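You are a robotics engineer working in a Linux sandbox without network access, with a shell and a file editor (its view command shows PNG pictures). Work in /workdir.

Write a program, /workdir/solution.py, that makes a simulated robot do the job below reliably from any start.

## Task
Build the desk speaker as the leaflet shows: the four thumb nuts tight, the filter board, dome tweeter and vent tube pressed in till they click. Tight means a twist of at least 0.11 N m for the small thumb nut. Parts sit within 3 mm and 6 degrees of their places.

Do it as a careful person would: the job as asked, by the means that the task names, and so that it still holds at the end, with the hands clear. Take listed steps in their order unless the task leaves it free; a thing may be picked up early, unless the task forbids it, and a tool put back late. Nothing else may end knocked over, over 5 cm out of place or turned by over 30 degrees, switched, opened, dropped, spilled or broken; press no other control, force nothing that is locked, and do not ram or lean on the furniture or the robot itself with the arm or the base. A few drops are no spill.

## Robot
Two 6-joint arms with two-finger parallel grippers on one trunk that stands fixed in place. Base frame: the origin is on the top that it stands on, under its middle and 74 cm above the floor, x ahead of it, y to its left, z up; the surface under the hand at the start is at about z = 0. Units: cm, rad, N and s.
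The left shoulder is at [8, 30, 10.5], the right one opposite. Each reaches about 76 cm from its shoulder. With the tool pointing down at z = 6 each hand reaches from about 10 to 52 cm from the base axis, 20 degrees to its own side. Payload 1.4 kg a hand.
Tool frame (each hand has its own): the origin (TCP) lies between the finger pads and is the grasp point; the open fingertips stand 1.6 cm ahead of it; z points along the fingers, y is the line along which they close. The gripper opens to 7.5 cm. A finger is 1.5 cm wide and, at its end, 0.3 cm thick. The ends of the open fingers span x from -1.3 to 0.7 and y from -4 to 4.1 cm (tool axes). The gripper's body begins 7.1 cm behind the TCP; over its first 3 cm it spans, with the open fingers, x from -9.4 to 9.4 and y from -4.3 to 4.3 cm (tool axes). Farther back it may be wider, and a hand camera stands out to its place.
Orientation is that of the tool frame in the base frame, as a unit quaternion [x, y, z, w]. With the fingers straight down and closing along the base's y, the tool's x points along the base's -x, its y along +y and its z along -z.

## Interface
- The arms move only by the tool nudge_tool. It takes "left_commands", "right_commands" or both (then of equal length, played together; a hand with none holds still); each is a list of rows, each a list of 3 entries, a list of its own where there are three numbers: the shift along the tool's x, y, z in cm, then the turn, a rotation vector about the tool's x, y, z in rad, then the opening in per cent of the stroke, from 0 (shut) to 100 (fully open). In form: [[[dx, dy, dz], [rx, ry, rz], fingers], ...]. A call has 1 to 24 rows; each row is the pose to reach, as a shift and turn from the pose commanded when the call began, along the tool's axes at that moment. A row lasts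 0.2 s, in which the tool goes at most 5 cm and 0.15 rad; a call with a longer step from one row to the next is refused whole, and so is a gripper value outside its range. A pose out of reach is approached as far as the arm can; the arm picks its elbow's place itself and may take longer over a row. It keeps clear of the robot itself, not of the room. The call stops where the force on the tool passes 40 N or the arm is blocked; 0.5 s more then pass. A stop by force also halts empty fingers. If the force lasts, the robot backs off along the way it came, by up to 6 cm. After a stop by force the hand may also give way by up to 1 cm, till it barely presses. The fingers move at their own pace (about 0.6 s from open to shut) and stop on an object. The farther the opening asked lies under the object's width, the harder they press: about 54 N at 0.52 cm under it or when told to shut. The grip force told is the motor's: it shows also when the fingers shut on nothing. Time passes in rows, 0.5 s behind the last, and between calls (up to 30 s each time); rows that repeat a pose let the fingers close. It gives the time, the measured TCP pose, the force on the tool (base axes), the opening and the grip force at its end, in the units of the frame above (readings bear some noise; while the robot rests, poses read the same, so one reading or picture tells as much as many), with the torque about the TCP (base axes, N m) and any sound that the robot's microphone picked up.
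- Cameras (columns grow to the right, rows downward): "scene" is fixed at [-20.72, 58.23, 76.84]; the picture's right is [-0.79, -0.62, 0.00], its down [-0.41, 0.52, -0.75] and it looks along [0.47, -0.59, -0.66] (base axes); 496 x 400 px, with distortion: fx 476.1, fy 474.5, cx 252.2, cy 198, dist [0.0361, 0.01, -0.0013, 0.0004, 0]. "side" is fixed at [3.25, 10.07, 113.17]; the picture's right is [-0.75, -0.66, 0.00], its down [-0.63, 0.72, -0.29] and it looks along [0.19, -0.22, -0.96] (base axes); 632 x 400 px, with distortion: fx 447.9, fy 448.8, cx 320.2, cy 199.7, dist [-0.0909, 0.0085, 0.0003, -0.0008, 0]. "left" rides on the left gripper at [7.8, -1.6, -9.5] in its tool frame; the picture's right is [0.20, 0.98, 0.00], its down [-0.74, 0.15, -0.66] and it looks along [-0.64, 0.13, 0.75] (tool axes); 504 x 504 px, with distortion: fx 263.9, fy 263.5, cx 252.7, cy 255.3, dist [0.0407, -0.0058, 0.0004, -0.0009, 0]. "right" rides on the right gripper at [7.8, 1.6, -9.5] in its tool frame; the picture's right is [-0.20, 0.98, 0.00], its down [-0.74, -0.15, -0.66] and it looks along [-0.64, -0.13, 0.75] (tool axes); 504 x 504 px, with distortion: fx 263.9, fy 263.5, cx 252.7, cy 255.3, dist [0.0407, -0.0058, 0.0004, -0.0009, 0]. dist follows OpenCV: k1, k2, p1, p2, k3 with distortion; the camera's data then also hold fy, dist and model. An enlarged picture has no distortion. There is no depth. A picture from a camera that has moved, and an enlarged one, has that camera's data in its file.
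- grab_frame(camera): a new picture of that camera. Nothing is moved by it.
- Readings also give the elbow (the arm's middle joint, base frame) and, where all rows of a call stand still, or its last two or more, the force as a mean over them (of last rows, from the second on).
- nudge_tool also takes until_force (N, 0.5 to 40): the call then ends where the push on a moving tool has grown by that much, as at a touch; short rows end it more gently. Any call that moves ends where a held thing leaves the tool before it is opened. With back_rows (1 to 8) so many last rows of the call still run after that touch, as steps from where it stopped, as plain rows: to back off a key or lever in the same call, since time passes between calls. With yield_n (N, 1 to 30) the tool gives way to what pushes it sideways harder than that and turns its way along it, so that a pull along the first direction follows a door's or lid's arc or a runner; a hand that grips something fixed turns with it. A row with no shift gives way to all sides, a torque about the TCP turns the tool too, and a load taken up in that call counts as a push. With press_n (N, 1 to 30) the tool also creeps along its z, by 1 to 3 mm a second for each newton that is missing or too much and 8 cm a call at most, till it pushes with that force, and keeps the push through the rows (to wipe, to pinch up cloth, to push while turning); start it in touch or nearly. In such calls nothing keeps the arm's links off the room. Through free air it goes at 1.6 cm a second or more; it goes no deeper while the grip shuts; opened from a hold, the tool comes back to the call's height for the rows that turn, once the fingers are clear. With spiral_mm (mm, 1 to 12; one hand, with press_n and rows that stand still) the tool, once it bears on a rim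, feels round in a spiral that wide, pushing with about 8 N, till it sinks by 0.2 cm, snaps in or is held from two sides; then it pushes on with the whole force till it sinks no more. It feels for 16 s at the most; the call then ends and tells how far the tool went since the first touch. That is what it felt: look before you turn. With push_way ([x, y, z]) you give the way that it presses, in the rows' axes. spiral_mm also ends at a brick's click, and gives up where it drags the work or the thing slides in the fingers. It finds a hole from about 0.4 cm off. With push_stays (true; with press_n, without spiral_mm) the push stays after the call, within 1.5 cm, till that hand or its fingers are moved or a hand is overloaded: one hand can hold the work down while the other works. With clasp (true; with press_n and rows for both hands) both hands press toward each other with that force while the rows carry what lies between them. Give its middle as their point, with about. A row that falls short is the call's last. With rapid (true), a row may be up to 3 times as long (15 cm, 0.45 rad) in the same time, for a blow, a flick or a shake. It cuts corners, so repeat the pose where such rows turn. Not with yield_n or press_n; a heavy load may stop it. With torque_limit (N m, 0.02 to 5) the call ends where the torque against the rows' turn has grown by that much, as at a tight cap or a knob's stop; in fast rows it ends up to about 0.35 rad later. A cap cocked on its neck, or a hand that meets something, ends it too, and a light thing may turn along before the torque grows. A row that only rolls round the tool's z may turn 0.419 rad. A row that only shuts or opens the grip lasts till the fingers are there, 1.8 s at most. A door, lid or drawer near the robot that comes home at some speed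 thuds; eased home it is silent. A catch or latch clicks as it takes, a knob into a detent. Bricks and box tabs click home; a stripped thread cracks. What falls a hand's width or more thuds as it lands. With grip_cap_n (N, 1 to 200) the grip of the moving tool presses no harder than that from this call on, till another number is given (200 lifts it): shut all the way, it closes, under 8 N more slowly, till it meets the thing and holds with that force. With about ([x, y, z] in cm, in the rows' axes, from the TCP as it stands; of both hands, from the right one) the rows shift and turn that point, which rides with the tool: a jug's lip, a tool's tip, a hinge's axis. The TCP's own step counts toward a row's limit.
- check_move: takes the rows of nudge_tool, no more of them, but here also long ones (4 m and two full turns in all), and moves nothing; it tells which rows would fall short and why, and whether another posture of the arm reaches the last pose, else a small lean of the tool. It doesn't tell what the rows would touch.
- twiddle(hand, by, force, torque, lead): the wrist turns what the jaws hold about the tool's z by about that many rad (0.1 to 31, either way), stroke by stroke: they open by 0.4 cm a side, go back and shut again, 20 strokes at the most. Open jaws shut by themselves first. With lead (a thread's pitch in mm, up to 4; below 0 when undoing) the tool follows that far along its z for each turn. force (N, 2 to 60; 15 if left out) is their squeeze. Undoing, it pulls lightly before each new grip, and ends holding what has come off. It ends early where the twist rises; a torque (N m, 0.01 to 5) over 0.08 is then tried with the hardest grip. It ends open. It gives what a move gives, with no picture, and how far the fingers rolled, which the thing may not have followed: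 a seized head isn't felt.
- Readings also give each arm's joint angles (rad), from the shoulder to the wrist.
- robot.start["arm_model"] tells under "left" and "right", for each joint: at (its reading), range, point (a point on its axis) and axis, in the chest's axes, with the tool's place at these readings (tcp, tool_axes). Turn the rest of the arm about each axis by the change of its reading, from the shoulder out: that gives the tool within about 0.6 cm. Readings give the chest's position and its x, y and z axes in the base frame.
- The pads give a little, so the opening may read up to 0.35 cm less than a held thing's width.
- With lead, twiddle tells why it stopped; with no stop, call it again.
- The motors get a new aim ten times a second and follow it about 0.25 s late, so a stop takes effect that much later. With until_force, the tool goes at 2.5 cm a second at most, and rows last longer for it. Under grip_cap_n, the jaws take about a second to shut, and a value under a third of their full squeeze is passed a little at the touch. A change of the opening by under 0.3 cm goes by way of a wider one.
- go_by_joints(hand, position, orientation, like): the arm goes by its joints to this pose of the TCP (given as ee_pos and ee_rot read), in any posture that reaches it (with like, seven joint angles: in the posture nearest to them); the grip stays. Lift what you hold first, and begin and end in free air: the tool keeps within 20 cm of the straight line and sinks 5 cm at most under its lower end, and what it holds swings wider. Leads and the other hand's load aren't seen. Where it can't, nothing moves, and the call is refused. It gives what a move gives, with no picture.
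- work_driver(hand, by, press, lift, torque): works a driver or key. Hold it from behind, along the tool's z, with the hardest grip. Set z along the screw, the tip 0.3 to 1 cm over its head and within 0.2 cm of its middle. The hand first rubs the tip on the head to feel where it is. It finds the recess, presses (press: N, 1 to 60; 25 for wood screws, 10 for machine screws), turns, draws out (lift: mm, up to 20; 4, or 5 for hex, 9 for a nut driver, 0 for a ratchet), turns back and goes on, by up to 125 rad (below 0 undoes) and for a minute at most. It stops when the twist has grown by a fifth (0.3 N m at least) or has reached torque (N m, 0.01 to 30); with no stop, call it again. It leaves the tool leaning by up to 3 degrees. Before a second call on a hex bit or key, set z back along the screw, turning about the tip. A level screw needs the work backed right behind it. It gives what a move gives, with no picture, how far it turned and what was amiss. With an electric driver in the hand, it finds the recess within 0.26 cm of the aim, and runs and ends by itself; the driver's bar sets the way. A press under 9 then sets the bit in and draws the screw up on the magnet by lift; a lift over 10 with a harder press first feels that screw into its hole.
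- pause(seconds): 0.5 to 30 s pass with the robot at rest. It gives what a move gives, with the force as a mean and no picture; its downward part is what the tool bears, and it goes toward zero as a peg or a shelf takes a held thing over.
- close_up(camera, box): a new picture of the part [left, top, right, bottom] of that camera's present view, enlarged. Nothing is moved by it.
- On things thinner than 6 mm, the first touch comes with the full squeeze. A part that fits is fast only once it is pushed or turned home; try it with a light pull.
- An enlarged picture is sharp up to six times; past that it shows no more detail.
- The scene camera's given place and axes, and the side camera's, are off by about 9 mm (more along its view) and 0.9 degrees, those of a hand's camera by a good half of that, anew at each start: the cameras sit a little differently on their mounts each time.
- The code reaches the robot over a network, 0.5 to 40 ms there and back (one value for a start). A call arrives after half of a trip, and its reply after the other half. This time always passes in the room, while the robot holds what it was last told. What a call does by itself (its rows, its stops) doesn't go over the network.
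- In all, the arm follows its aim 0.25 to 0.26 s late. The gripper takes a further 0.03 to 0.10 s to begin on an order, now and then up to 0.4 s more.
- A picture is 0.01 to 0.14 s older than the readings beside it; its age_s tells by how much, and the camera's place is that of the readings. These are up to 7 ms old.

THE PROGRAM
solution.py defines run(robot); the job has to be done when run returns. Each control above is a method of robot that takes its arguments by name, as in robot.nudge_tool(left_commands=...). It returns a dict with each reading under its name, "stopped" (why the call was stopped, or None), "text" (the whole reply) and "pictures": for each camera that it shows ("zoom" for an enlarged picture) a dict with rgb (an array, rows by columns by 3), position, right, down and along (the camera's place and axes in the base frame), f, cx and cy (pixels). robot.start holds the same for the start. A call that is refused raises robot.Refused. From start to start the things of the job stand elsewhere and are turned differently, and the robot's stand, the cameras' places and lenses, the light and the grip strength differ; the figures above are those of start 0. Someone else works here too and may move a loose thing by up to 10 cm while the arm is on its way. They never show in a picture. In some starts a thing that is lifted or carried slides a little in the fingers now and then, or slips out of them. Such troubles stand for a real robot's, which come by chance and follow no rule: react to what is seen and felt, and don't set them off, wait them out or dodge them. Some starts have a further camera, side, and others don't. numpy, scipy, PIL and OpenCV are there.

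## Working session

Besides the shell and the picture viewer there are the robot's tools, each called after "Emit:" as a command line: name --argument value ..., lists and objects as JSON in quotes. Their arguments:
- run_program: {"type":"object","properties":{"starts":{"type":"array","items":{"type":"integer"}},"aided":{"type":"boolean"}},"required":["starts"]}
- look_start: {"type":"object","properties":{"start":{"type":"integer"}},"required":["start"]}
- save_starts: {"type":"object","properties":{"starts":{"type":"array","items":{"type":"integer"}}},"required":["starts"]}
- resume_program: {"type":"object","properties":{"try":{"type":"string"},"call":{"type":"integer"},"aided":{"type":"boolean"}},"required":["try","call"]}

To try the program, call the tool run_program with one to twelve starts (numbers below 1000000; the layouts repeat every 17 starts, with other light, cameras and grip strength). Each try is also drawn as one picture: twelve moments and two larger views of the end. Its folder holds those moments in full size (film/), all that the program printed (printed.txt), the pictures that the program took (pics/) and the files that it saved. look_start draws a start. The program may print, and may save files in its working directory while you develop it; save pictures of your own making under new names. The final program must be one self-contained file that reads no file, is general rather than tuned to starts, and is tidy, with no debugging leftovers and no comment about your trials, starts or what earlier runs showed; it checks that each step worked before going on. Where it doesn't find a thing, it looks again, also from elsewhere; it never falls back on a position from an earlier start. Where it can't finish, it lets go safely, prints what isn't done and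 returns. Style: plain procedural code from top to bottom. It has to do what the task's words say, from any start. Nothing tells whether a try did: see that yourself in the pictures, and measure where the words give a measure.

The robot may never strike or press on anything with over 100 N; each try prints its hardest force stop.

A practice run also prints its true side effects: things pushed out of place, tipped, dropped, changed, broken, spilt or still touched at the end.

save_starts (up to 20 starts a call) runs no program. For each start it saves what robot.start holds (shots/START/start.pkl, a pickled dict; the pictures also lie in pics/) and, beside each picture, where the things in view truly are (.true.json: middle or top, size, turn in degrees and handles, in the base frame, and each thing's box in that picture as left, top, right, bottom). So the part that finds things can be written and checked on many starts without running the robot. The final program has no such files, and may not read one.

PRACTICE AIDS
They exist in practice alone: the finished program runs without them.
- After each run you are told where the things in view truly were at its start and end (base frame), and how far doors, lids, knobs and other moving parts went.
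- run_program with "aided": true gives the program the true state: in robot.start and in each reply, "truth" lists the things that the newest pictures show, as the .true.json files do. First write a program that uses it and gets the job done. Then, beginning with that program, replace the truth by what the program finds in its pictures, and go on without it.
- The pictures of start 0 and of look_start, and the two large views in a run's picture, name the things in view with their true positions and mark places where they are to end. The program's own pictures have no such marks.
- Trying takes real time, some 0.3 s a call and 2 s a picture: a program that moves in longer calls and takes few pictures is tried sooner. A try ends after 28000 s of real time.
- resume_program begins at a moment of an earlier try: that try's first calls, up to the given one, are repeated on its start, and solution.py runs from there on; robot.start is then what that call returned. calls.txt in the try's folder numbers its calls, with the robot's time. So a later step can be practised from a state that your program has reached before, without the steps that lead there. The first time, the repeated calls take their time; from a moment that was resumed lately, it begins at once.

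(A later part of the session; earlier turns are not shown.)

```bash
cd /workdir; cat src/8plan.py src/9hold.py
```

```text
# ---------------------------------------------------------------- choosing a hand and a grip

# Grips on an upright part: x, y and height of the fingertips, turn of the closing line from the part's y, width, opening.
GRIPS = {
    "cabinet": [(-1.5, 6.4 * k, 4.6, 0, 1.2, 3.0) for k in SIDES],
    "board": [(0, 0.105, 1.2, 0, 4.79, 6.0), (0, 1.1, 1.2, np.pi / 2, 2.8, 3.9), (0, -1.6, 1.2, np.pi / 2, 2.78, 3.9)],
    "ring": [(0, 0, 0.7, 0, 5.4, 6.6)],
    "brace": [(0, 0, 4.0, np.pi / 2, 0.9, 2.4)],
    "dowel": [(0, 0, 2.0, 0, 0.78, 2.4)],
    "baffle": [(1.93, 1.63, 0.1, 1.816, 5.75, 6.9), (2.0, -2.08, 0.1, 1.266, 6.15, 7.3), (6.2, -0.45, 0.1, 0, 3.3, 4.4),
               (-4.6, 5.52, 0.1, 0, 3.06, 4.4), (-4.6, -5.52, 0.1, 0, 3.06, 4.4)],
    "driver": [(0, 0, 3.9, 0, 2.24, 3.4)],
    "nut": [(0, 0, 0.45, 0, 1.77, 3.0)],
    "tube": [(0, 0, 3.85, 0, 4.0, 5.2)],
    "tweeter": [(0, 0, 2.05, 0, 5.2, 6.4)],
}
# Parts with a rim that can be pinched from farther off than any grip reaches: radius and height of the fingertips, opening.
RIMS = {"tweeter": (1.86, 2.25, 2.6), "driver": (4.5, 3.82, 2.4)}
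TILTS = np.radians([0, 8, 16, 24, 32, 36, 40, 44, 48, 56, 64, -8, -16, -24, -32, -39])
TURNS = 24


def grip_pose(grip, tilt, turn):
    """The tool's pose in the part's frame; it is tilted about its closing line, the camera's side down."""
    x, y, z, yaw = grip[:4]
    edge = np.clip(0.75 * tilt, -0.3, 0.55)
    z += max((0.68 - edge) * np.sin(tilt), (-0.4 - edge) * np.sin(tilt))
    return at(x, y, z, yaw + turn * 2 * np.pi / TURNS) @ pose(ry(-tilt) @ DOWN) @ at(-edge, 0, -1.6)


def grips_of(kind):
    """All ways to hold a part, as (grip, tilt, turn)."""
    turns = range(TURNS) if kind == "driver" or not SYMMETRY[kind] else (0, TURNS // 2)
    return [(grip, tilt, turn) for grip in GRIPS[kind] for tilt in TILTS for turn in turns]


def rough_readings(hand, T):
    return joint_angles(hand, T) - W["x"][W[hand]["states"][OFFSET]]


def strain(hand, tools):
    """How awkward it is for an arm to take these poses; None where it can't."""
    total = 0
    for T in tools:
        q = rough_readings(hand, T)
        if joint_room(q) < 0.035:
            return None
        rooms = np.minimum(q - LOW, HIGH - q)
        total += np.sum(0.03 / rooms) + 0.15 * abs(q[5]) + 0.3 * abs(q[4] - np.pi / 2)
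    return total / len(tools)


def backed(thing, T):
    """The tool drawn back from a grip until the fingertips are well above the thing."""
    rise = apply(where(thing), thing["shape"]["points"])[:, 2].max() + 1.5 - apply(T, (0, 0, 1.6))[2]
    return at(0, 0, 0.5 * rise) @ T @ at(0, 0, 0.5 * rise / T[2, 2])


def is_allowed(hand, T):
    """Whether the robot's own guard against meeting itself lets the tool get to a pose."""
    if min(np.linalg.norm(T[:2, 3] - BASE[hand][:2]) - 16, np.linalg.norm(T[:2, 3]) - 11) > 0:
        return True
    row = untwist(inv(W[hand]["aimed"]) @ as_read(hand, T)).tolist()
    text = call("check_move", **{hand + "_commands": [[row[:3], row[3:], 40]]})["text"]
    note("guard", hand, T[:3, 3], T[:3, 2], text[-150:])  #DEV
    return not ("robot's body" in text and "no clear posture" in text)


def is_clear(hand, tools, opening, bodies):
    """Whether an arm can take these poses with room to spare; the first is the tightest."""
    qs = [rough_readings(hand, T) for T in tools]
    return (clearance(hand, qs, hand_points(hand, opening), bodies, tools).min() > 0
            and all(joint_room(q) > 0.2 or joint_room(readings_for(hand, T)) > 0.02 for q, T in zip(qs, tools)) and is_allowed(hand, tools[0]))


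def hidden(hand, tool, body, T, bodies):
    """The share of a body that a hand's camera can't see from a pose of the tool."""
    back = inv(tool @ camera_mount(hand))
    points = apply(back, edge_points(body, T, 0)[:, :3])
    return np.mean(cast([(other, back @ B) for other, B in bodies], points / points[:, 2:])[0] < points[:, 2] - 0.5)


def distaste(thing, hand, grip, turn):
    """What speaks against a grip from the ones that have failed on this thing."""
    return sum(0.4 + (way[0] == grip) * max(0, np.cos((way[2] - turn) * 2 * np.pi / TURNS)) ** 4 for who, way in thing["failed"] if who == hand)


def choose(thing, start, goal, height):
    """The easiest way for one hand to take a thing from a pose and lower it from a height to a goal, or None."""
    kind, offers, checked, best = thing["kind"], [], {}, None
    there = dict(thing, on=None, T=start @ inv(twist(W["x"][thing["slot"]])))
    step = TURNS // SYMMETRY[kind] if SYMMETRY[kind] else 1
    for hand in HANDS:
        ends = {}
        for way in grips_of(kind):
            G = grip_pose(*way)
            if (start @ G)[2, 2] < -0.3:
                ends[way, 0] = [start @ G, backed(there, start @ G)]
            if (goal @ G)[2, 2] < -0.3:
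                ends[way, 1] = [goal @ G, at(0, 0, height) @ goal @ G]
        costs = {key: strain(hand, tools) for key, tools in ends.items()}
        for ((grip, tilt, turn), end), cost in costs.items():
            for other in range(turn % step, TURNS, step) if end == 0 and cost is not None else ():
                keys = ((grip, tilt, turn), 0), ((grip, tilt, other), 1)
                if costs.get(keys[1]) is not None:
                    total = cost + costs[keys[1]] + 1.5 * abs(tilt) + 0.4 * GRIPS[kind].index(grip) + 0.2 * (hand != W["working"])
                    offers.append((total + distaste(thing, hand, grip, turn), hand, [(key, ends[key]) for key in keys]))
    around_it = {hand: obstacles(hand, thing, arms=False) for hand in HANDS}
    for total, hand, legs in sorted(offers, key=lambda offer: offer[0]):
        if best and total >= best["cost"]:
            break
        for key, (low, high) in legs:
            (grip, _, _), end = key
            if (hand, key) not in checked:
                tools = [low @ twist(untwist(inv(low) @ high) * share) for share in (0, 0.25, 0.6, 1)]
                clear = is_clear(hand, tools, grip[5] - 0.4 * end, around_it[hand] + [(thing["shape"], start)] * (1 - end))
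                checked[hand, key] = np.inf if not clear else 0 if end else 3 * hidden(hand, high, thing["shape"], start, around_it[hand])
            total += checked[hand, key]
            if total == np.inf:
                break
        if total < (best["cost"] if best else np.inf):
            G = grip_pose(*legs[0][0][0])
            best = dict(hand=hand, grip=G, width=grip[4], opening=grip[5], goal=legs[1][1][0] @ inv(G), cost=total, way=legs[0][0][0])
    return best


def free_spots(thing):
    """Bare places on the mat with room for a thing, the handiest first."""
    radius = min(7.5, np.linalg.norm(thing["shape"]["points"][:, :2], axis=1).max())
    cells = CELLS[(W["space"] > radius + 1) & np.all(CELLS[:, :2] % 3 == 0, 1)]
    room = distances(cells + (0, 0, 0.5), obstacles("left", thing, arms=False), radius + 5) - radius
    reach = np.array([np.linalg.norm(cells[:, :2] - BASE[hand][:2], axis=1) for hand in HANDS])
    own, far = (np.argmin([np.linalg.norm(where(t)[:3, 3] - BASE[hand]) for hand in HANDS]) for t in (thing, one("cabinet")))
    stretch = 3 * np.abs(reach.min(0) - 28) if thing["kind"] == "cabinet" else np.maximum(np.abs(reach[[own, far]] - 32), 6).sum(0)
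    cost = stretch - 2 * room + 2 * np.maximum(18 - cells[:, 0], 0)
    return cells[room > 2][np.argsort(cost[room > 2])]


def has_room(thing, T, bodies, room=1.2):
    points = edge_points(thing["shape"], T, 0)
    return distances(points, bodies).min() > room and on_grid(W["space"], points).min() > 0


def stops_for(thing, room):
    """Poses in which a thing can stand on the mat for a while, the handiest first."""
    yaws = np.arange(0, 2 * np.pi, np.pi / 6) if SYMMETRY[thing["kind"]] in (1, 2) else [0]
    bodies = obstacles("left", thing, arms=False)
    return (T for T in (at(x, y, 0, yaw) for x, y, _ in free_spots(thing)[:60] for yaw in yaws) if has_room(thing, T, bodies, room))


def plan(thing, goal, height):
    """The next move toward a goal: straight there, or to a free spot from which the goal can be reached."""
    start = where(thing)
    way = choose(thing, start, goal, height)
    if way:
        return dict(way, final=True)
    for stop in islice(stops_for(thing, 1.2), 60) if choose(thing, start, start, 3) else ():
        way = choose(thing, start, stop, 3)
        if way and choose(thing, stop, goal, height):
            return dict(way, final=False)
    return None


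def rim_pinches(thing, hand, bodies):
    """Poses of the tool, nearly level and closing up and down, in which the fingertips reach round a part's rim."""
    start, (radius, z, opening) = where(thing), RIMS[thing["kind"]]
    bearing = np.arctan2(*(start[:2, 3] - BASE[hand][:2])[::-1])
    for pitch, skew, side in product(np.radians([19, 22, 25, 28]), (0, -0.12, 0.12), SIDES):
        T = at(*start[:2, 3], 0, bearing + skew) @ pose(ry(pitch - np.pi / 2) @ rz(side * np.pi / 2) @ DOWN, (-radius, 0, z)) @ at(0, 0, -1.6)
        tools = [T, T @ at(0, 0, -4)]
        if strain(hand, tools) and is_clear(hand, tools, opening, bodies + [(thing["shape"], start)]):
            yield T


def plan_drag(thing):
    """Hand, pinch and shift with which a part that no grip reaches can be drawn to where one does, or None."""
    start, opening = where(thing), RIMS[thing["kind"]][2]
    for hand in sorted(HANDS, key=lambda hand: np.linalg.norm(start[:3, 3] - BASE[hand])):
        bodies = obstacles(hand, thing, arms=False)
        for T, length, heading in product(islice(rim_pinches(thing, hand, bodies), 4), (16, 12, 8), (0, 0.3, -0.3, 0.6, -0.6)):
            pull = -length * rz(np.arctan2(T[1, 2], T[0, 2]) + heading)[:, 0]
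            moves = [at(*pull * share) for share in (1, 0.8, 0.55, 0.3)]
            tools = [moves[0] @ T @ at(0, 0, -4)] + [move @ T for move in moves]
            if (all(distances(edge_points(thing["shape"], move @ start, 0), bodies).min() > 1 for move in moves)
                    and on_grid(W["space"], np.array([(move @ start)[:3, 3] for move in moves[:2]])).min() > 1.5
                    and strain(hand, tools) and is_clear(hand, tools, opening, bodies) and choose(thing, moves[0] @ start, moves[0] @ start, 3)):
                return hand, inv(start) @ T, moves[0]
    return None
# ---------------------------------------------------------------- taking, carrying and putting down

def look(hand, thing, margin=1.0, shifts=(0,)):
    return sight(snap(hand, around(thing, margin)), thing, 0.4, shifts)


def find_again(hand, thing):
    """Looks round for a thing that isn't where it was: first from here, then from elsewhere."""
    if thing["state"] != "missing":
        lose(thing)
    observe(snap(hand))
    return survey(lambda: thing["state"] != "missing")


def settle(hand, T, point, near, tries=3):
    """Lands the tool at a pose, and again while a point that rides with it is farther off than that. Returns how far off it is."""
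    for _ in range(tries):
        land(hand, T)
        error = apply(T, point) - apply(where(W[hand]), point)
        note("settle", error, np.degrees(untwist(inv(where(W[hand])) @ T)[3:]))  #DEV
        if np.linalg.norm(error * (1, 1, 0.7)) < near:
            break
    return np.linalg.norm(error)


def take(thing, way):
    """Picks a thing up in the planned way. False if it has moved or the grip failed."""
    hand, arm = way["hand"], W[way["hand"]]
    use(hand)
    arm["opening"], expected = way["opening"], where(thing)
    if not travel(hand, readings_for(hand, backed(thing, where(thing) @ way["grip"]))):
        thing["failed"].append((hand, way["way"]))
        return False
    seen = look(hand, thing, 2.0, (0.15, 0.8))
    if seen is None:
        observe(snap(hand), LANDMARKS)
    if seen is False or thing["state"] == "missing" or seen is None and (thing["kind"] in LANDMARKS or doubt(arm, thing) > 0.4):
        thing["failed"].append((hand, way["way"]))
        find_again(hand, thing)
        return False
    change = untwist(inv(expected) @ where(thing))
    if np.linalg.norm(change[:3]) > 2 or np.linalg.norm(change[3:]) > 0.15:
        return False
    if np.linalg.norm(change[:3]) > 0.5:
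        shift(hand, backed(thing, where(thing) @ way["grip"]))
    land(hand, at(0, 0, 0.4) @ where(thing) @ way["grip"])
    if way["width"] < 2 or thing["kind"] == "baffle":
        look(hand, thing, margin=0.5)
    there = settle(hand, where(thing) @ way["grip"], (0, 0, 1.2), 0.1) < 0.6
    if not there or not -0.45 < set_fingers(hand, 0)[hand + "_finger_gap"] - way["width"] < (0.5 if thing["kind"] == "baffle" else 0.2):
        set_fingers(hand, way["opening"])
        shift(hand, backed(thing, where(thing) @ way["grip"]))
        loosen(thing, resting(where(thing), 0.5, 0.1, 0.1, 0.01))
        thing["failed"].append((hand, way["way"]))
        if not seen:
            find_again(hand, thing)
        return False
    thing["origin"] = where(thing)
    hold(hand, thing, way)
    rise(hand, 4, 1.0)
    return check_load(hand)


def hold(hand, thing, way):
    """Notes that the fingers have closed on a thing, which centres it between them and squares it to them."""
    arm = W[hand]
    off = untwist(relative(arm, thing)[0] @ way["grip"]) * (1, 0, 1, 0, 1, 0)
    A = adjoint(way["grip"])
    put(thing, arm, twist(off) @ inv(way["grip"]), A @ np.diag(np.square([0.08, 0.03, 0.08, 0.015, 0.03, 0.02])) @ A.T + 1e-6 * np.eye(6))
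    thing.update(state="held", way=way)
    thing.pop("share", None)
    arm["load"] = thing


def check_load(hand, view=None):
    """Sees how the load sits in the fingers, where it may have slid. False if it is gone."""
    arm, thing = W[hand], W[hand]["load"]
    if arm["gap"] < thing["way"]["width"] - 0.55:
        note("dropped", thing["kind"])  #DEV
        arm["load"] = None
        put(thing, None, where(thing), [1] * 6)
        lose(thing)
        return False
    view, A = view or snap(hand, around(thing, 0.8)), adjoint(inv(relative(arm, thing)[0]) @ at(0, 0, 1.2))
    creep, slide = (A @ np.diag(np.square([x, 0.01, x, 0.004, turn, 0.004])) @ A.T for x, turn in ((0.025, 0.008), (0.3, 0.12)))
    loosen(thing, creep)
    others, (T, _, cov) = scene_of(view, thing), relative(view["camera"], thing)
    fit = best_fit(view, thing, others, T, cov, 0.4, 30)
    if fit[0] < 0.85 * thing.get("share", 1):
        other = best_fit(view, thing, others, T, cov + slide, 0.5, 16)
        if other[0] > max(0.38, fit[0] + 0.12):
            note("SLID", thing["kind"], untwist(inv(T) @ other[1]))  #DEV
            loosen(thing, slide)
            fit = other
    if fit[0] > 0.27:
        accept(view, thing, fit, others)
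    thing.setdefault("share", max(0.5, fit[0]))
    return True


def tool_for(hand, T):
    """The tool's pose that brings its load to a pose."""
    return T @ inv(relative(W[hand], W[hand]["load"])[0])


def let_go(hand, height):
    """Opens the fingers and lifts the hand off its load."""
    thing = W[hand]["load"]
    set_fingers(hand, thing["way"]["opening"] - 0.4)
    put(thing, None, where(thing), [0.1] * 3 + [0.01] * 3)
    thing["state"], W[hand]["load"] = "loose", None
    rise(hand, height)


def set_down(hand, goal):
    """Stands the load on the bench."""
    thing = W[hand]["load"]
    if not travel(hand, readings_for(hand, tool_for(hand, at(0, 0, 3) @ goal))) or not check_load(hand):
        return False
    land(hand, tool_for(hand, at(0, 0, 0.6) @ goal))
    shift(hand, tool_for(hand, at(0, 0, -0.4) @ goal), 0.25)
    shift(hand, where(W[hand]))
    let_go(hand, 4)
    T = upright(where(thing), goal[2, 3])
    put(thing, None, T, resting(T, 0.25, 0.05, *((0.3, 0.03) if goal[2, 3] > 0.3 else ())))
    return True


def put_away(hand):
    """Stands a load that couldn't be fitted on a free spot, or else where it came from, so that it can be taken another way."""
    thing, bodies = W[hand]["load"], obstacles(hand)
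    thing["failed"].append((hand, thing["way"]["way"]))
    stops = (at(x, y, 0, yaw) for x, y, _ in free_spots(thing)[:150] for yaw in np.arange(0, 2 * np.pi, np.pi / 4))
    for stop in stops:
        tools = [tool_for(hand, at(0, 0, z) @ stop) for z in (0, 3)]
        if strain(hand, tools) and is_clear(hand, tools, thing["way"]["opening"], bodies) and has_room(thing, stop, bodies):
            if set_down(hand, stop) or not W[hand]["load"]:
                return True
            break
    return set_down(hand, thing["origin"]) or not W[hand]["load"]


def drag(thing):
    """Draws a part that is too far off nearer by its rim. False if there is no way to."""
    way = thing["kind"] in RIMS and plan_drag(thing)
    note("DRAG", thing["kind"], way and (way[0], way[2][:3, 3]))  #DEV
    if not way:
        return False
    (hand, pinch, move), opening = way, RIMS[thing["kind"]][2]
    use(hand)
    W[hand]["opening"], expected = opening, where(thing)
    if not travel(hand, readings_for(hand, expected @ pinch @ at(0, 0, -4))):
        return False
    for back in (4, 1.6):
        land(hand, where(thing) @ pinch @ at(0, 0, -back))
        if look(hand, thing, 2.0, (0.15, 0.8)) is False or np.linalg.norm(where(thing)[:3, 3] - expected[:3, 3]) > 2.5:
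            return find_again(hand, thing)
    settle(hand, where(thing) @ pinch @ at(0, 0, -1.2), (0, 0, 1.6), 0.1)
    shift(hand, where(thing) @ pinch, 0.25)
    if set_fingers(hand, 0, grip_cap_n=15)[hand + "_finger_gap"] > 0.15:
        start = where(W[hand])
        shift(hand, move @ start, 0.7)
        T = at(*(where(W[hand]) - start)[:2, 3], 0) @ where(thing)
        put(thing, None, T, resting(T, 0.8, 0.2))
    set_fingers(hand, opening, grip_cap_n=200)
    shift(hand, where(W[hand]) @ at(0, 0, -4), 0.6)
    return look(hand, thing, 3.0, (0.15, 2)) or find_again(hand, thing)


def bring_near(cabinet):
    """Carries the cabinet to where a hand can work in it from above, if it stands too far off for that."""
    for _ in range(4):
        if not survey(lambda: cabinet["state"] != "missing") or min(np.linalg.norm((where(cabinet)[:3, 3] - BASE[hand])[:2]) for hand in HANDS) < 39:
            return
        way = next((way for way in (choose(cabinet, where(cabinet), stop, 4) for stop in islice(stops_for(cabinet, 2.5), 40)) if way), None)
        note("BRING", way and (way["hand"], round(np.degrees(way["way"][1])), way["goal"][:3, 3]))  #DEV
        if way is None:
            return
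        if take(cabinet, way) and set_down(way["hand"], way["goal"]):
            find_work(way["hand"])
        elif W[way["hand"]]["load"]:
            put_away(way["hand"])
```

```bash
cd /workdir; cat src/9job.py
```

```text
# ---------------------------------------------------------------- the job

# The leaflet's steps: the part, what it goes on, its place there, the heights above that place from which it is
# lowered and at which the fit begins, and the force that seats it.
STEPS = [("board", "cabinet", (6.2, 0, 1.2), 7.0, 0.38, 14), ("ring", "cabinet", (-4.6, 0, 1.2), 7.0, 2.0, 8),
         ("brace", "cabinet", (1.8, 0, 1.2), 7.0, 6.0, 8),
         *[("dowel", "cabinet", (10.3 * a, 5.8 * b, 5.4), 3.0, 1.8, 6) for a, b in CORNERS],
         ("baffle", "cabinet", (0, 0, 7.2), 2.5, 1.2, 10), ("driver", "baffle", (-4.6, 0, -2.42), 5.5, 1.4, 8),
         *[("nut", "baffle", (-4.6 + 3.32 * a, 3.32 * b, 2.1), 1.9, 0.5, 3) for a, b in CORNERS],
         ("tube", "baffle", (6.2, -3.4, -2.4), 4.6, 3.6, 14), ("tweeter", "baffle", (6.2, 2.7, -0.6), 2.8, 1.8, 14)]
CLICKING = ("board", "tube", "tweeter")
# Where the fingertips can press a part home: the height of its top, and by how much they open less than for its grip.
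TOPS = {"board": (2.6, 0.9), "ring": (2.2, 1.5), "brace": (5.9, 0.9), "dowel": (3.0, 0.9), "baffle": (1.2, 1.4), "tube": (4.5, 0.85), "tweeter": (2.7, 1.0)}
# For the nuts: the fingers' opening between strokes, the turn in rad down to the seat, and the twist in N m that has to be felt.
NUT_OPENING, THREAD, TIGHT = 3.8, 38.5, 0.2
# Parts without a chamfer can be tipped in, a corner first: that corner, the lean toward it and how far it starts inside.
TIPPING = {"board": ((2, 2.8), (0.07, 0.05), 0.3), "brace": ((0.45, 5.75), (0.17, 0.035), 0.3),
           "tube": ((1.06, 1.06), (0.1, 0.1), 0.22), "tweeter": ((1.2, 1.2), (0.1, 0.1), 0.22)}


def look_at_work(view, shifts=(0,)):
    """Fits the speaker in a picture, if need be where it has been moved to. Tells whether it was seen."""
    seen = sight(view, work(), 0.4, shifts)
    for thing in known("fitted") + [one("cabinet")]:
        if thing is not work() and thing["kind"] in LANDMARKS:
            sight(view, thing)
    return seen


def other_views(hand, margin):
    """Enlarged pictures of the speaker from the other cameras that have it in view."""
    for name, camera in W["cameras"].items():
        middle = apply(inv(where(camera)) @ where(work()), work()["shape"]["middle"])
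        if name != hand and middle[2] > 10 and in_view(camera, project(camera, middle), 20):
            yield snap(name, around(work(), margin))


def find_work(hand):
    """Makes sure of where the speaker stands, with the other cameras if the hand's own can't tell."""
    return look_at_work(snap(hand), (0.1, 1, 5)) or any(look_at_work(view, (0.1, 1, 5)) for view in other_views(hand, 9))


def misfit(job):
    """Shift and turn of the part from its place."""
    return untwist(inv(job["place"]) @ relative(job["host"], job["thing"])[0])


def aim(job, height, sideways=(0, 0), turn=(0, 0, 0), pivot=(0, 0)):
    """The tool's pose with the part turned about a point of its foot, and that point so high over its place."""
    mouth = where(job["host"]) @ job["place"] @ at(*np.add(pivot, sideways), height)
    return tool_for(job["hand"], mouth @ twist((0, 0, 0, *turn)) @ inv(at(*pivot, 0)))


def inspect(job, thorough):
    """Looks at the part in the fingers and at where it is to go. False if the part is gone."""
    view = snap(job["hand"], around(job["thing"], 1.5))
    seen = look_at_work(view)
    if not check_load(job["hand"], view):
        return False
    for view in other_views(job["hand"], 2.5) if thorough and not seen else ():
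        if look_at_work(view, (0.1, 1)):
            loosen(dict(slot=W[job["hand"]]["states"][SLACK]), 3 * SLACK_SPREAD)
            sight(view, job["thing"])
    return True


def drop_in(job, off):
    """Lowers the part straight onto its hole."""
    hand, entry = job["hand"], job["entry"]
    settle(hand, aim(job, entry + 0.3, off), relative(W[hand], job["thing"])[0][:3, 3], 0.07)
    shift(hand, aim(job, entry - 0.8, off), 0.25)


def tip_in(job):
    """Dips a corner of the part into its hole, slides it against the far side and rights the part there."""
    hand, entry, (corner, lean, inset) = job["hand"], job["entry"], TIPPING[job["thing"]["kind"]]
    points, bodies, ways = hand_points(hand, W[hand]["gap"]), obstacles(hand), []
    for side in np.array(CORNERS):
        turn, pivot = np.array([-side[1] * lean[1], side[0] * lean[0], 0]), side * corner
        script = [(0.4, -inset, 1), (-0.8, -inset, 1), (-0.8, 0.7, 1), (-0.95, 0.5, -0.1), (-1.1, 0, 0)]
        tools = [aim(job, entry + height, side * push, turn * share, pivot) for height, push, share in script]
        qs = [readings_for(hand, T) for T in tools]
        room = min(10 * min(joint_room(q) for q in qs), clearance(hand, qs[:1], points, bodies, tools[:1])[0], 0.5)
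        ways.append((room + W["rng"].uniform(0, 0.15), tools))
    tools = max(ways, key=lambda way: way[0])[1]
    land(hand, tools[0])
    poses = [as_read(hand, T) for T in tools]
    nudge(hand, [T for a, b, count in zip(poses, poses[1:], (5, 7, 9, 3)) for T in between(a, b, count)])


def enter(job, attempt):
    """Starts the part in its hole. False if it stays on the rim or is gone."""
    hand, entry = job["hand"], job["entry"]
    land(hand, aim(job, entry + 0.6))
    if attempt in (2, 5):
        find_work(hand)
    if not inspect(job, attempt > 0):
        return False
    if job["thing"]["kind"] in TIPPING and attempt % 3:
        tip_in(job)
    else:
        drop_in(job, W["rng"].normal(0, 0.035 * max(0, min(attempt - 1, 4)), 2))
    off = misfit(job)
    note("ENTER", job["thing"]["kind"], attempt, off[:3] - (0, 0, entry), np.degrees(off[3:]))  #DEV
    depth = 0.5 if job["thing"]["kind"] == "brace" else min(0.3, 0.55 * entry)
    return off[2] < entry - depth and np.linalg.norm(off[:2]) < 0.3


def bear_down(hand, T, force):
    """Pushes down past a pose until the tool bears with that force, and eases off short of pulling."""
    left = shift(hand, at(0, 0, -0.3 - force / 7) @ T, 0.5, until_force=force)[hand + "_ft_force"][2]
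    if left > 7:
        nudge(hand, between(W[hand]["aimed"], at(0, 0, (left - 4) / 9) @ W[hand]["aimed"], 3))


def press_on(job, force):
    """Presses on the part's top with the fingertips. Returns how high over its place they stopped."""
    hand, thing, way = job["hand"], job["thing"], job["thing"]["way"]
    top, inset = TOPS[thing["kind"]]
    T = where(job["host"]) @ job["place"] @ at(0, 0, top - way["way"][0][2]) @ way["grip"]
    set_fingers(hand, max(0.1, way["width"] - inset))
    settle(hand, at(0, 0, max(0, misfit(job)[2]) + 0.6) @ T, (0, 0, 1.6), 0.12, 2)
    bear_down(hand, T, force)
    height = where(W[hand])[2, 3] - T[2, 3]
    note("PRESS", thing["kind"], force, height, W["clicked"])  #DEV
    shift(hand, at(0, 0, 1.2) @ T, 0.6)
    set_fingers(hand, way["opening"] - 0.4)
    rise(hand, max(0, job["high"] - top + way["way"][0][2] - 1.2))
    return height


def find_placed(job, height, dropped):
    """Looks for the part about so high over its place, and round about if it isn't there or has fallen."""
    thing, host = job["thing"], job["host"]
    put(thing, host, job["place"] @ at(0, 0, height), [0.03, 0.03, 0.3, 0.01, 0.01, 0.01])
    view = snap(job["hand"], around(thing, 2.5))
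    look_at_work(view)
    seen = sight(view, thing)
    if seen is False or dropped and not seen:
        put(thing, host, job["place"] @ at(0, 0, job["entry"] / 2), [0.7, 0.7, 0.2 + job["entry"] / 2, 0.1, 0.1, 0.15])
        seen = sight(view, thing, 0.5) or seen
        if not seen:
            put(thing, host, job["place"], [0.03, 0.03, 0.3, 0.01, 0.01, 0.01])
    return seen


def seat(job, height, dropped):
    """Checks a part that is over its place and out of the fingers, and presses it home if need be. Tells whether it is home."""
    thing, kind = job["thing"], job["thing"]["kind"]
    thing["state"] = "loose"
    for presses in range(4):
        seen, off = find_placed(job, max(height, 0), dropped and not presses), misfit(job)
        note("PLACED", kind, seen, off[:3], np.degrees(off[3:]), W["clicked"], truth_place(thing))  #DEV
        clicked = W["clicked"] and kind in CLICKING
        if not clicked and (seen is False or not seen and (height < -0.8 or dropped and kind not in TOPS)):
            lose(thing)
            break
        if not clicked and (np.linalg.norm(off[:2]) > 0.3 or off[2] > job["entry"] + 0.3):
            break
        if kind in CLICKING:
            home = (presses or off[2] < 0.07) if clicked else presses > 1 and seen and off[2] < 0.05
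        else:
            home = off[2] < 0.5 if presses or kind not in TOPS else seen and off[2] < 0.15
        if home:
            put(thing, job["host"], job["place"], [0.03, 0.03, 0.05, 0.003, 0.003, 0.01])
            thing["state"] = "fitted"
        if home or presses == 3 or kind not in TOPS:
            break
        height = press_on(job, job["force"] + 4 + 7 * presses)
    return thing["state"] == "fitted"


def insert(hand, step, place):
    """Brings the load over its place and seats it. False if it isn't there in the end."""
    kind, host, _, high, entry, force = step
    job = dict(hand=hand, thing=W[hand]["load"], host=one(host), place=place, high=high, entry=entry, force=force)
    W["clicked"] = False
    for _ in range(3):
        above = aim(job, high)
        if not travel(hand, readings_for(hand, above)):
            return False
        find_work(hand)
        if not check_load(hand) or np.linalg.norm(aim(job, high)[:3, 3] - above[:3, 3]) < 1:
            break
    if high - entry > 2 and W[hand]["load"]:
        land(hand, aim(job, high))
    for attempt in range(8):
        if W[hand]["load"] and enter(job, attempt):
            bear_down(hand, aim(job, 0), force)
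            if misfit(job)[2] > 0.9 and inspect(job, False):
                bear_down(hand, aim(job, 0), 1.5 * force)
            if W[hand]["load"]:
                height = misfit(job)[2]
                note("PUSH", kind, misfit(job)[:3], np.degrees(misfit(job)[3:]))  #DEV
                let_go(hand, high)
                return seat(job, height / 2, False)
        if not W[hand]["load"]:
            rise(hand, max(0, high - entry))
            set_fingers(hand, job["thing"]["way"]["opening"])
            return seat(job, 0, True)
        shift(hand, aim(job, entry + 0.6, misfit(job)[:2]), 0.6)
    shift(hand, aim(job, high))
    return False


def nut_tool(turning, angle, height=0.0):
    """The tool's pose with its fingertips round a nut, just over the driver's rim, turned clockwise by an angle."""
    return where(one("baffle")) @ turning["seat"] @ at(0, 0, height, -angle) @ grip_pose((0, 0, 0.6, 0), turning["tilt"], 0)


def widest_swing(nut, seat):
    """The hand and tilt that can turn a nut farthest in one stroke, with the angles at which that begins and ends."""
    angles, offers = np.arange(96) * np.pi / 24, []
    for hand in HANDS:
        points, bodies = hand_points(hand, NUT_OPENING), obstacles(hand, nut, arms=False)
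        for tilt in TILTS[np.abs(TILTS) < 0.6]:
            turning = dict(hand=hand, tilt=tilt, seat=seat, nut=nut)
            tools = np.array([nut_tool(turning, angle) for angle in angles[:48]])
            qs = np.array([rough_readings(hand, T) for T in tools])
            good = np.array([joint_room(q) > 0.06 for q in qs])
            if good.any():
                good[good] = clearance(hand, qs[good], points, bodies, tools[good]) > 0
            for arc in np.split(angles, np.nonzero(~np.tile(good, 2))[0]):
                arc = arc[1:]
                entries = [a for a in arc if joint_room(rough_readings(hand, nut_tool(turning, a, 2.4))) > 0.04]
                if len(arc) > 4 and entries:
                    merit = len(arc) - 12 * abs(tilt) + (hand == W["working"]) - 8 * nut["failed"].count((hand, (None, tilt, 0)))
                    offers.append((merit, dict(turning, first=arc[0], last=arc[-1], angle=entries[len(entries) // 2])))
    return max(offers, key=lambda offer: offer[0])[1] if offers else None


def stroke(turning, first, last, grip):
    """Goes back with open fingers, grips the nut and turns it, pressing lightly. Returns the twist then felt, or None."""
    hand = turning["hand"]
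    back, forth = (np.linspace(a, b, 2 + int(abs(b - a) / 0.42)) for a, b in ((turning["angle"], first), (first, last)))
    poses = [as_read(hand, nut_tool(turning, a)) for a in [*back, first]] + [as_read(hand, nut_tool(turning, a, -0.15)) for a in forth[1:]]
    reply = nudge(hand, [W[hand]["aimed"]] + poses[1:], [NUT_OPENING] * len(back) + [0] * len(forth), rapid=True, grip_cap_n=grip)
    turning["angle"] = last
    note("STROKE", f"{last - first:.2f}", grip, reply[hand + "_moment"], apply(inv(nut_tool(turning, last)) @ where(W[hand]), (0, 0, 1.6)))  #DEV
    return reply[hand + "_moment"][2] if reply["whole"] and W[hand]["gap"] > 1.4 else None


def run_down(turning):
    """Spins a nut down with a light grip, then tightens it with a firm one; the fingers slip before the thread is harmed."""
    nut, first, last, firm = turning["nut"], turning["first"], turning["last"], 0
    for _ in range(90):
        if nut["to go"] > 0:
            felt = stroke(turning, first, min(last, first + nut["to go"] + 0.5), 22)
            nut["to go"] -= last - first
        else:
            felt = stroke(turning, (first + last) / 2 - 0.3, (first + last) / 2 + 0.3, min(54, 42 + 4 * firm))
            firm += 1
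            nut["tight"] = nut["tight"] + 1 if felt and felt > TIGHT else nut["tight"]
            nut["to go"] = 4 if firm % 3 == 0 and not nut["tight"] else 0
        if felt is None or nut["tight"] >= 2 or firm > 13:
            break


def tighten(nut, seat):
    """Screws down a nut that rests on its stud. True when it lies on the driver's rim and has been felt to be tight."""
    nut.update({"to go": THREAD, "tight": 0, "failed": []})
    for _ in range(4):
        turning = widest_swing(nut, seat)
        if turning is None:
            return False
        hand = turning["hand"]
        note("SWING", hand, turning["tilt"], turning["last"] - turning["first"])  #DEV
        nut["failed"].append((hand, (None, turning["tilt"], 0)))
        use(hand)
        W[hand]["opening"] = NUT_OPENING
        if not travel(hand, readings_for(hand, nut_tool(turning, turning["angle"], 2.4))):
            continue
        find_work(hand)
        if look(hand, nut, 1.5) is False:
            lose(nut)
            return False
        for height in (1.6, 0.1):
            land(hand, nut_tool(turning, turning["angle"], height))
            view = snap(hand, around(nut, 1.5))
            look_at_work(view)
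            sight(view, nut)
        run_down(turning)
        set_fingers(hand, NUT_OPENING, grip_cap_n=200)
        rise(hand, 2.4)
        put(nut, one("baffle"), seat, [0.03, 0.03, 0.3, 0.005, 0.005, 0.01])
        view = snap(hand, around(nut, 2.0))
        look_at_work(view)
        sight(view, nut)
        raised = (inv(seat) @ relative(one("baffle"), nut)[0])[2, 3]
        note("TIGHTENED", nut["tight"], raised, truth_place(nut))  #DEV
        if nut["tight"] >= 2 and raised < 0.3:
            return True
        nut.update({"to go": max(nut["to go"], THREAD * raised / 0.5), "tight": 0})
    return False


def find_another(kind):
    """Looks for one more part of a kind, since what was taken for one may be something else."""
    if kind in LANDMARKS or kind == "brace":
        return False
    if not any(thing["kind"] == kind for thing in known("missing")):
        W["things"].append(unfound(kind))
    spare = next(thing for thing in known("missing") if thing["kind"] == kind)
    W["unseen"] = np.maximum(W["unseen"], 0.5)
    return survey(lambda: spare["state"] != "missing", 16)


def next_move(step):
    """The handiest part for a step that can be moved toward its place and the way to do it, or None twice."""
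    goal = where(one(step[1])) @ at(*step[2])
    for thing in sorted(loose(step[0]), key=lambda thing: np.linalg.norm(where(thing)[:3, 3] - goal[:3, 3]) + 15 * len(thing["failed"])):
        way = plan(thing, goal, step[3])
        note("PLAN", step[0], way and (way["hand"], GRIPS[step[0]].index(way["way"][0]), round(np.degrees(way["way"][1])), way["way"][2], way["final"], round(float(way["cost"]), 2)))  #DEV
        if way:
            return thing, way
    return None, None


def do_step(step):
    """Fetches a part and fits it, beginning anew where that fails."""
    kind, host = step[0], one(step[1])
    overlook()
    if not known("fitted"):
        bring_near(host)
    for attempt in range(14):
        if attempt in (6, 10):
            find_another(kind)
        if not survey(lambda: host["state"] != "missing" and loose(kind)):
            return False
        thing, way = next_move(step)
        if way is None:
            if any(drag(thing) for thing in loose(kind)) or find_another(kind):
                continue
            return False
        hand, place = way["hand"], inv(where(host)) @ way["goal"]
        if take(thing, way) and (insert(hand, step, place) if way["final"] else set_down(hand, way["goal"])):
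            if way["final"] and (kind != "nut" or tighten(thing, at(*step[2]) @ at(0, 0, -0.5))):
                return True
            if thing["state"] == "fitted":
                return False
        elif W[hand]["load"] and not put_away(hand):
            return False
    return False


def get_ready(robot):
    """Calibrates and finds the parts. A thing moved meanwhile would pass for a fault of the arms, so then it starts over."""
    for _ in range(3):
        begin(robot)
        calibrate()
        if not W["disturbed"]:
            break
    survey(lambda: not known("missing"), 14)


def clear_hands():
    """Puts down whatever is still held and lifts the hands away."""
    for hand in HANDS:
        if W[hand]["load"] and not put_away(hand):
            print("The", W[hand]["load"]["kind"], "is still in the", hand, "hand: there is no safe place for it within reach.")
    use(None)


def run(robot):
    done = 0
    try:
        if resumed(robot): done = W["step"]  #DEV
        if not DEV["resume"]: get_ready(robot)  #DEV
        get_ready(robot)  #FINAL
        while done < len(STEPS) and do_step(STEPS[done]):  #FINAL
        while done < min(len(STEPS), DEV["stop"]) and (done in DEV["skip"].get(START, ()) or checkpoint(done) or do_step(STEPS[done]) or go_on(done)):  #DEV
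            done += 1
        clear_hands()
    except (robot.Refused, np.linalg.LinAlgError) as error:
        print("Stopped:", error)
        note("FAILED", "exception", __import__("traceback").format_exc())  #DEV
        clear_hands()
    finally:  #DEV
        note_end()  #DEV
    print("The speaker is built." if done == len(STEPS) else "Not done: " + ", ".join(step[0] for step in STEPS[done:]) + ".")
```

```bash
cd /workdir; cat /tmp/ed.py; cat /tmp/hf.py; cat /tmp/q1.py; cat dev/fake.py; cat /tmp/t5.py; cat dev/sum.sh; cat dev/go.sh
```

```text
import re
def sub(f,a,b,n=1):
    s=open(f).read(); assert s.count(a)>=1,(f,a); assert n!=1 or s.count(a)==1,(f,a,s.count(a)); open(f,'w').write(s.replace(a,b))
def func(f,name,new):
    s=open(f).read(); m=re.search(r'^def '+name+r'\(.*?(?=^\S|\Z)',s[s.index('def '+name+'('):][:0]+s,flags=0) if False else None
    i=s.index('def '+name+'('); m=re.search(r'\n\n\n(?=\S)',s[i:]); j=i+m.start() if m else len(s.rstrip('\n'))
    open(f,'w').write(s[:i]+new.strip('\n')+s[j:])
import os; os.chdir('/workdir/src')
import sys,pickle,time,glob,json; sys.path.insert(0,'/workdir/dev')
import lib; from lib import *
lib.note=lambda *a:None
W['rng']=np.random.default_rng(0)
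def fits_of(run):
    r='/workdir/runs/'+run; fs=sorted(f for f in glob.glob(r+'/pics/*.png') if not f.split('/')[-1].startswith('000_'))
    for f in pickle.load(open(r+'/fits.pkl','rb')):
        f['fn']=fs[f['pic']-1] if f['pic']<=len(fs) else None; yield f
def view_of(f):
    j=json.load(open(f['fn'][:-4]+'.json')); rgb=cv2.imread(f['fn'])[:,:,::-1]
    focal,centre=np.array([j['f'],j.get('fy',j['f'])]),np.array([j['cx'],j['cy']])
    if j.get('dist') is not None:
        K = np.array([[focal[0], 0, centre[0]], [0, focal[1], centre[1]], [0, 0, 1]])
        rgb = cv2.remap(rgb, *cv2.initUndistortRectifyMap(K, np.array(j["dist"], float), None, K, rgb.shape[1::-1], cv2.CV_32FC1), cv2.INTER_LINEAR, borderMode=cv2.BORDER_REPLICATE)
    smooth=cv2.GaussianBlur(rgb.astype(np.float32),(0,0),0.7)
    return dict(smooth=smooth,image=(tones(smooth)-f['balance']).astype(np.float32),balance=f['balance'],focal=focal,centre=centre,size=np.array(rgb.shape[1::-1]),maps={})
def parts(f): return body_of(f['body']),[(body_of(k),T) for k,T in f['others'] if k is not None]
def draw(v,body,Ts,others):
    img=np.clip(v['smooth'][:,:,::-1],0,255).astype(np.uint8).copy()
    for T,c in zip(Ts,((255,0,255),(0,255,255))):
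        for u in outline(v,body,T,others,500)[1]: cv2.circle(img,tuple(np.round(u*16).astype(int).tolist()),12,c,-1,cv2.LINE_AA,4)
    return img
if __name__=='__main__':
  ims=[]
  for f in fits_of('017_start87'):
    if f['kind']=='brace' and f['state']=='held' and f['pic']>=52 and len(ims)<4:
        v=view_of(f); body,others=parts(f); G=next(T for k,T in f['others'] if isinstance(k,tuple) and k[0]==f['camera'])
        A=adjoint(inv(inv(G)@f['T'])@at(0,0,1.2)); slide=A@np.diag(np.square([.4,.01,.4,.004,.14,.004]))@A.T
        t=time.time(); c=f['cov']+slide; R=[]
        for k in range(40):
            s=f['T']@twist(np.linalg.cholesky(c)@W['rng'].standard_normal(6)); R.append(refine(v,body,s,f['T'],c,others))
        R.sort(key=lambda r:-r[2]); print(f['pic'],'old',round(f['share'],2),round(time.time()-t,1))
        for r in R[:6]: d=untwist(inv(f['T'])@r[0]); print('   %.2f'%r[2],d[:3],np.degrees(d[3:]))
        ims.append(draw(v,body,[f['fitted'],R[0][0]],others))
  cv2.imwrite('/tmp/a.png',np.hstack(ims[1:]))
import sys,pickle,gzip; sys.path.insert(0,'/workdir/dev')
import lib; from lib import *
lib.note=lambda *a:None
def ck(run,k):
    w=pickle.load(gzip.open(f'/workdir/runs/{run}/ck{k}.pkl','rb'))[0]; W.clear(); W.update(w)
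ck('017_start87',7)
c=pickle.load(open('/workdir/runs/017_start87/calls.pkl','rb'))
for n in (354,355,357,361,362,364):
    read_arms(c[n-1][2]); h='left'; o='right'
    bodies=limbs(o)+[(W[o]['shape'],where(W[o]))]
    fr=true_chain(h,W[h]['q'])[0]; hp=hand_points(h,4.4); rp=np.c_[apply(fr[-1],hp[:,:3]),hp[:,3]]; ap=arm_points(fr)
    print(n,[(distances(rp,[b],30)-rp[:,3]).min().round(1) for b in bodies],[(distances(ap,[b],30)-5).min().round(1) for b in bodies])
# A kinematic stand-in for smoke tests: no physics, sightings always succeed without changing anything.
import sys,pickle,gzip,time; sys.path.insert(0,'/workdir/dev')
import lib; from lib import *
lib.DEV['file']=sys.stdout; lib.DEV['save']=False; lib.DEV['max_pics']=lib.DEV['max_calls']=10**6
class Fake:
    class Refused(Exception): pass
    def __init__(s,start): s.start=start; s.t=0; s.C={}; s.gap={}; s.rows=0
    def sync(s):
        for h in HANDS: s.C[h]=chain(h,W[h]['q'])[-1]; s.gap[h]=W[h]['gap']; W[h]['aimed']=s.C[h].copy()
    def reply(s,text=''):
        r=dict(heard='snap' if 'snap' in text else None,time=s.t,text='time\n'+text,stopped=None,pictures={})
        for h in HANDS:
            r.update({h+'_ee_pos':s.C[h][:3,3],h+'_joint angles':np.insert(joint_angles(h,s.C[h]),2,0),h+'_finger_gap':s.gap[h],h+'_grasp_force':0,h+'_ft_force':[0,0,0],h+'_moment':[0,0,.3]})
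        return r
    def pause(s,seconds):
        if not s.C:
            for h in HANDS: s.C[h]=chain(h,np.delete(np.array(s.start[h+'_joint angles'],float),2))[-1]; s.gap[h]=7.5
        return s.reply()
    def nudge_tool(s,left_commands=None,right_commands=None,**o):
        h='left' if left_commands else 'right'; rows=left_commands or right_commands; assert len(rows)<=24
        prev=np.eye(4); k=3 if o.get('rapid') else 1
        for r in rows:
            T=twist(np.r_[r[0],r[1]]); d=untwist(inv(prev)@T); prev=T; assert 0<=r[2]<=100
            assert np.linalg.norm(d[:3])<=5*k and np.linalg.norm(d[3:])<=.15*k,d
            q=joint_angles(h,s.C[h]@T)
            if joint_room(q)<-0.01: print('!!! beyond limits',h,q)
        s.C[h]=s.C[h]@T; s.t+=.2*len(rows)+.5; s.gap[h]=r[2]*.075 or s.width
        return s.reply('heard: snap' if 'until_force' in o else '')
    def check_move(s,**k): return dict(text='every row is in reach')
    width=1.7
def blind():
    lib.snap=lambda *a:dict(); lib.sight=lambda *a,**k:True; lib.observe=lambda *a:None
    lib.check_load=lambda *a:True
    _take=lib.take
    def take(thing,way): W['robot'].width=way['width']-.1; return _take(thing,way)
    lib.take=take
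def from_ck(f):
    w=pickle.load(gzip.open(f,'rb'))[0]; W.clear(); W.update(w); W.setdefault('disturbed',False); W['robot']=Fake(None); W['robot'].sync(); blind(); map_bench()
    for t in W['things']: t['shape']=SHAPES['empty holder' if t['kind']=='holder' and t['state']!='missing' else t['kind']]; t['failed']=[]
def why(hand,q,points=None,bodies=None):
    points=riding_points(hand) if points is None else points; bodies=bodies or obstacles(hand)
    fr=true_chain(hand,q)[0]; rid=np.c_[apply(fr[-1],points[:,:3]),points[:,3]]; balls=arm_points(fr); out=[]
    for nm,p,l in(('tool',rid,3),('arm',balls,7)):
        d=distances(p,[],l)-p[:,3]; out.append((d.min(),nm,'tall',p[d.argmin(),:3].round(0)))
        d=p[:,2]-p[:,3]; out.append((d.min(),nm,'floor',p[d.argmin(),:3].round(0)))
        T0=W['to tall']; W['to tall']=T0*0+99
        for k,b in enumerate(bodies):
            d=distances(p,[b],l)-p[:,3]; out.append((d.min(),nm,next((n for n,s in SHAPES.items() if len(s['points'])==len(b[0]['points'])),k),p[d.argmin(),:3].round(0)))
        W['to tall']=T0
    return [(round(float(o[0]),1),)+o[1:] for o in sorted(out,key=lambda o:o[0])[:2]]
class Stop(BaseException): pass
def stop_at_no_route():
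    _route=lib.route
    def route(hand,goal,m):
        p=_route(hand,goal,m)
        if p is None and m<.5:
            q=W[hand]['q']; print('NO ROUTE',hand,W[hand]['load'] and W[hand]['load']['kind'],where(W[hand])[:3,3].round(0),q,'->',where(dict(hand=hand,q=goal))[:3,3].round(0),goal); print('  start',why(hand,q)); print('  goal',why(hand,goal))
            pickle.dump(({a:b for a,b in W.items() if a!='robot'},hand,goal),open(f'/tmp/noroute{lib.START}.pkl','wb')); raise Stop
        return p
    lib.route=route
import sys; sys.path.insert(0,'/workdir/dev')
from fake import *
from truth import things, SHORT
s=int(sys.argv[1]); from_ck(f'/workdir/runs/015_start{s}/ck0.pkl'); lib.DEV['file']=open(f'/tmp/fake{s}.txt','w'); out=[]
lib.snap=lambda name,*a:dict(camera=W['cameras'][name])
for t in things(s%17):
    k=SHORT.get(t['name']); c=np.array(t['centre'])
    if k in('tweeter','dowel','nut') and not any(np.linalg.norm(where(x)[:2,3]-c[:2])<2 for x in loose(k)):
        th=next((x for x in known('missing') if x['kind']==k),None)
        if th: put(th,None,at(c[0],c[1],0),[.05]*3+[.002]*3); th['state']='loose'; print('added',k,c)
if s%17==2:
    for k,p in(('dowel',(24,10)),('dowel',(20,5)),('dowel',(28,-12)),('dowel',(16,8)),('nut',(20,-8)),('nut',(40,-25))):
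        th=next((x for x in known('missing') if x['kind']==k),None)
        if th: put(th,None,at(*p,0),[.05]*3+[.002]*3); th['state']='loose'; print('made up',k,p)
print([(t['kind'],where(t)[:2,3].round(0).tolist()) for t in known()])
_drag=lib.drag
def drag(t): W['robot'].width=.6; return _drag(t)
lib.drag=drag
for k,step in enumerate(STEPS):
    t=time.time(); ok=lib.do_step(step); print(f"{step[0][:3]}{'' if ok else '!!'}{time.time()-t:.0f}",end=' ',flush=True)
    if k==0:
        for v in W['views']: v['masks'][...,0]|=(v['masks'][...,2]==0)*np.uint8(0)
#!/bin/bash
# sum.sh NNN : one line per start
for d in $(ls -d /workdir/runs/$1_start* | sort -V); do python3 - $d <<'P'
import sys,re
L=open(sys.argv[1]+'/log.txt').read().split('\n'); out=[]; t=0
for l in L:
    w=l.split()
    if len(w)<2: continue
    m=re.search(r' t=([\d.]+)',l); t=m.group(1) if m else t
    k=w[1]
    if k=='CHECKPOINT': out.append('|'+w[3]+':')
    elif k=='PLAN': out.append('NOPLAN' if w[3]=='None' else w[3][2]+w[5].strip(',')+('>' if 'False' in l else ''))
    elif k in('DRAG','BRING'): out.append(f' {k}{"(none)" if w[-1] in ("None","False") else ""} ')
    elif k=='tile': out.append('.')
    elif k=='scan': out.append(',')
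    elif k=='ENTER': out.append('e')
    elif k=='PUSH': out.append('p')
    elif k=='PRESS': out.append('!')
    elif k=='SWING': out.append(f'[{w[2][0]}{float(w[3])*57.3:.0f} {float(w[4]):.1f}]')
    elif k=='STROKE' and w[3]!='22': out.append('t')
    elif k=='TIGHTENED': out.append('T' if int(w[2])>=2 and float(w[3])<.3 else '(loose)')
    elif k=='explore': out.append('*')
    elif k=='pause': out.append('BEGIN ')
    elif k=='PLACED': out.append({'True':'+','None':'?','False':'X'}[w[3]])
    elif k in('lost','dropped','SLID','FAILED','MOVED','WRONG','PUTAWAY'): out.append(f' {k}({w[2]}) ')
    elif 'no route' in l and out[-1:]!=['~']: out.append('~')
    elif k=='rss': out.append(f' || t={t} calls {w[0]} rss {w[2]} cpu {float(w[4]):.0f} wall {float(w[8]):.0f}')
    if 'heard: pop' in l: out.append(' POP ')
    if 'thud' in l: out.append(' THUD ')
    if 'crack' in l: out.append(' CRACK ')
print(sys.argv[1].split('start')[-1],''.join(out))
P
done
#!/bin/bash
# go.sh [stop] [resume pickle]  -> dev build
echo "DEV['stop']=${1:-99}; DEV['resume']='$2'" > /tmp/opt.py
cd /workdir && python3 dev/build.py dev /tmp/opt.py ${@:3}
```

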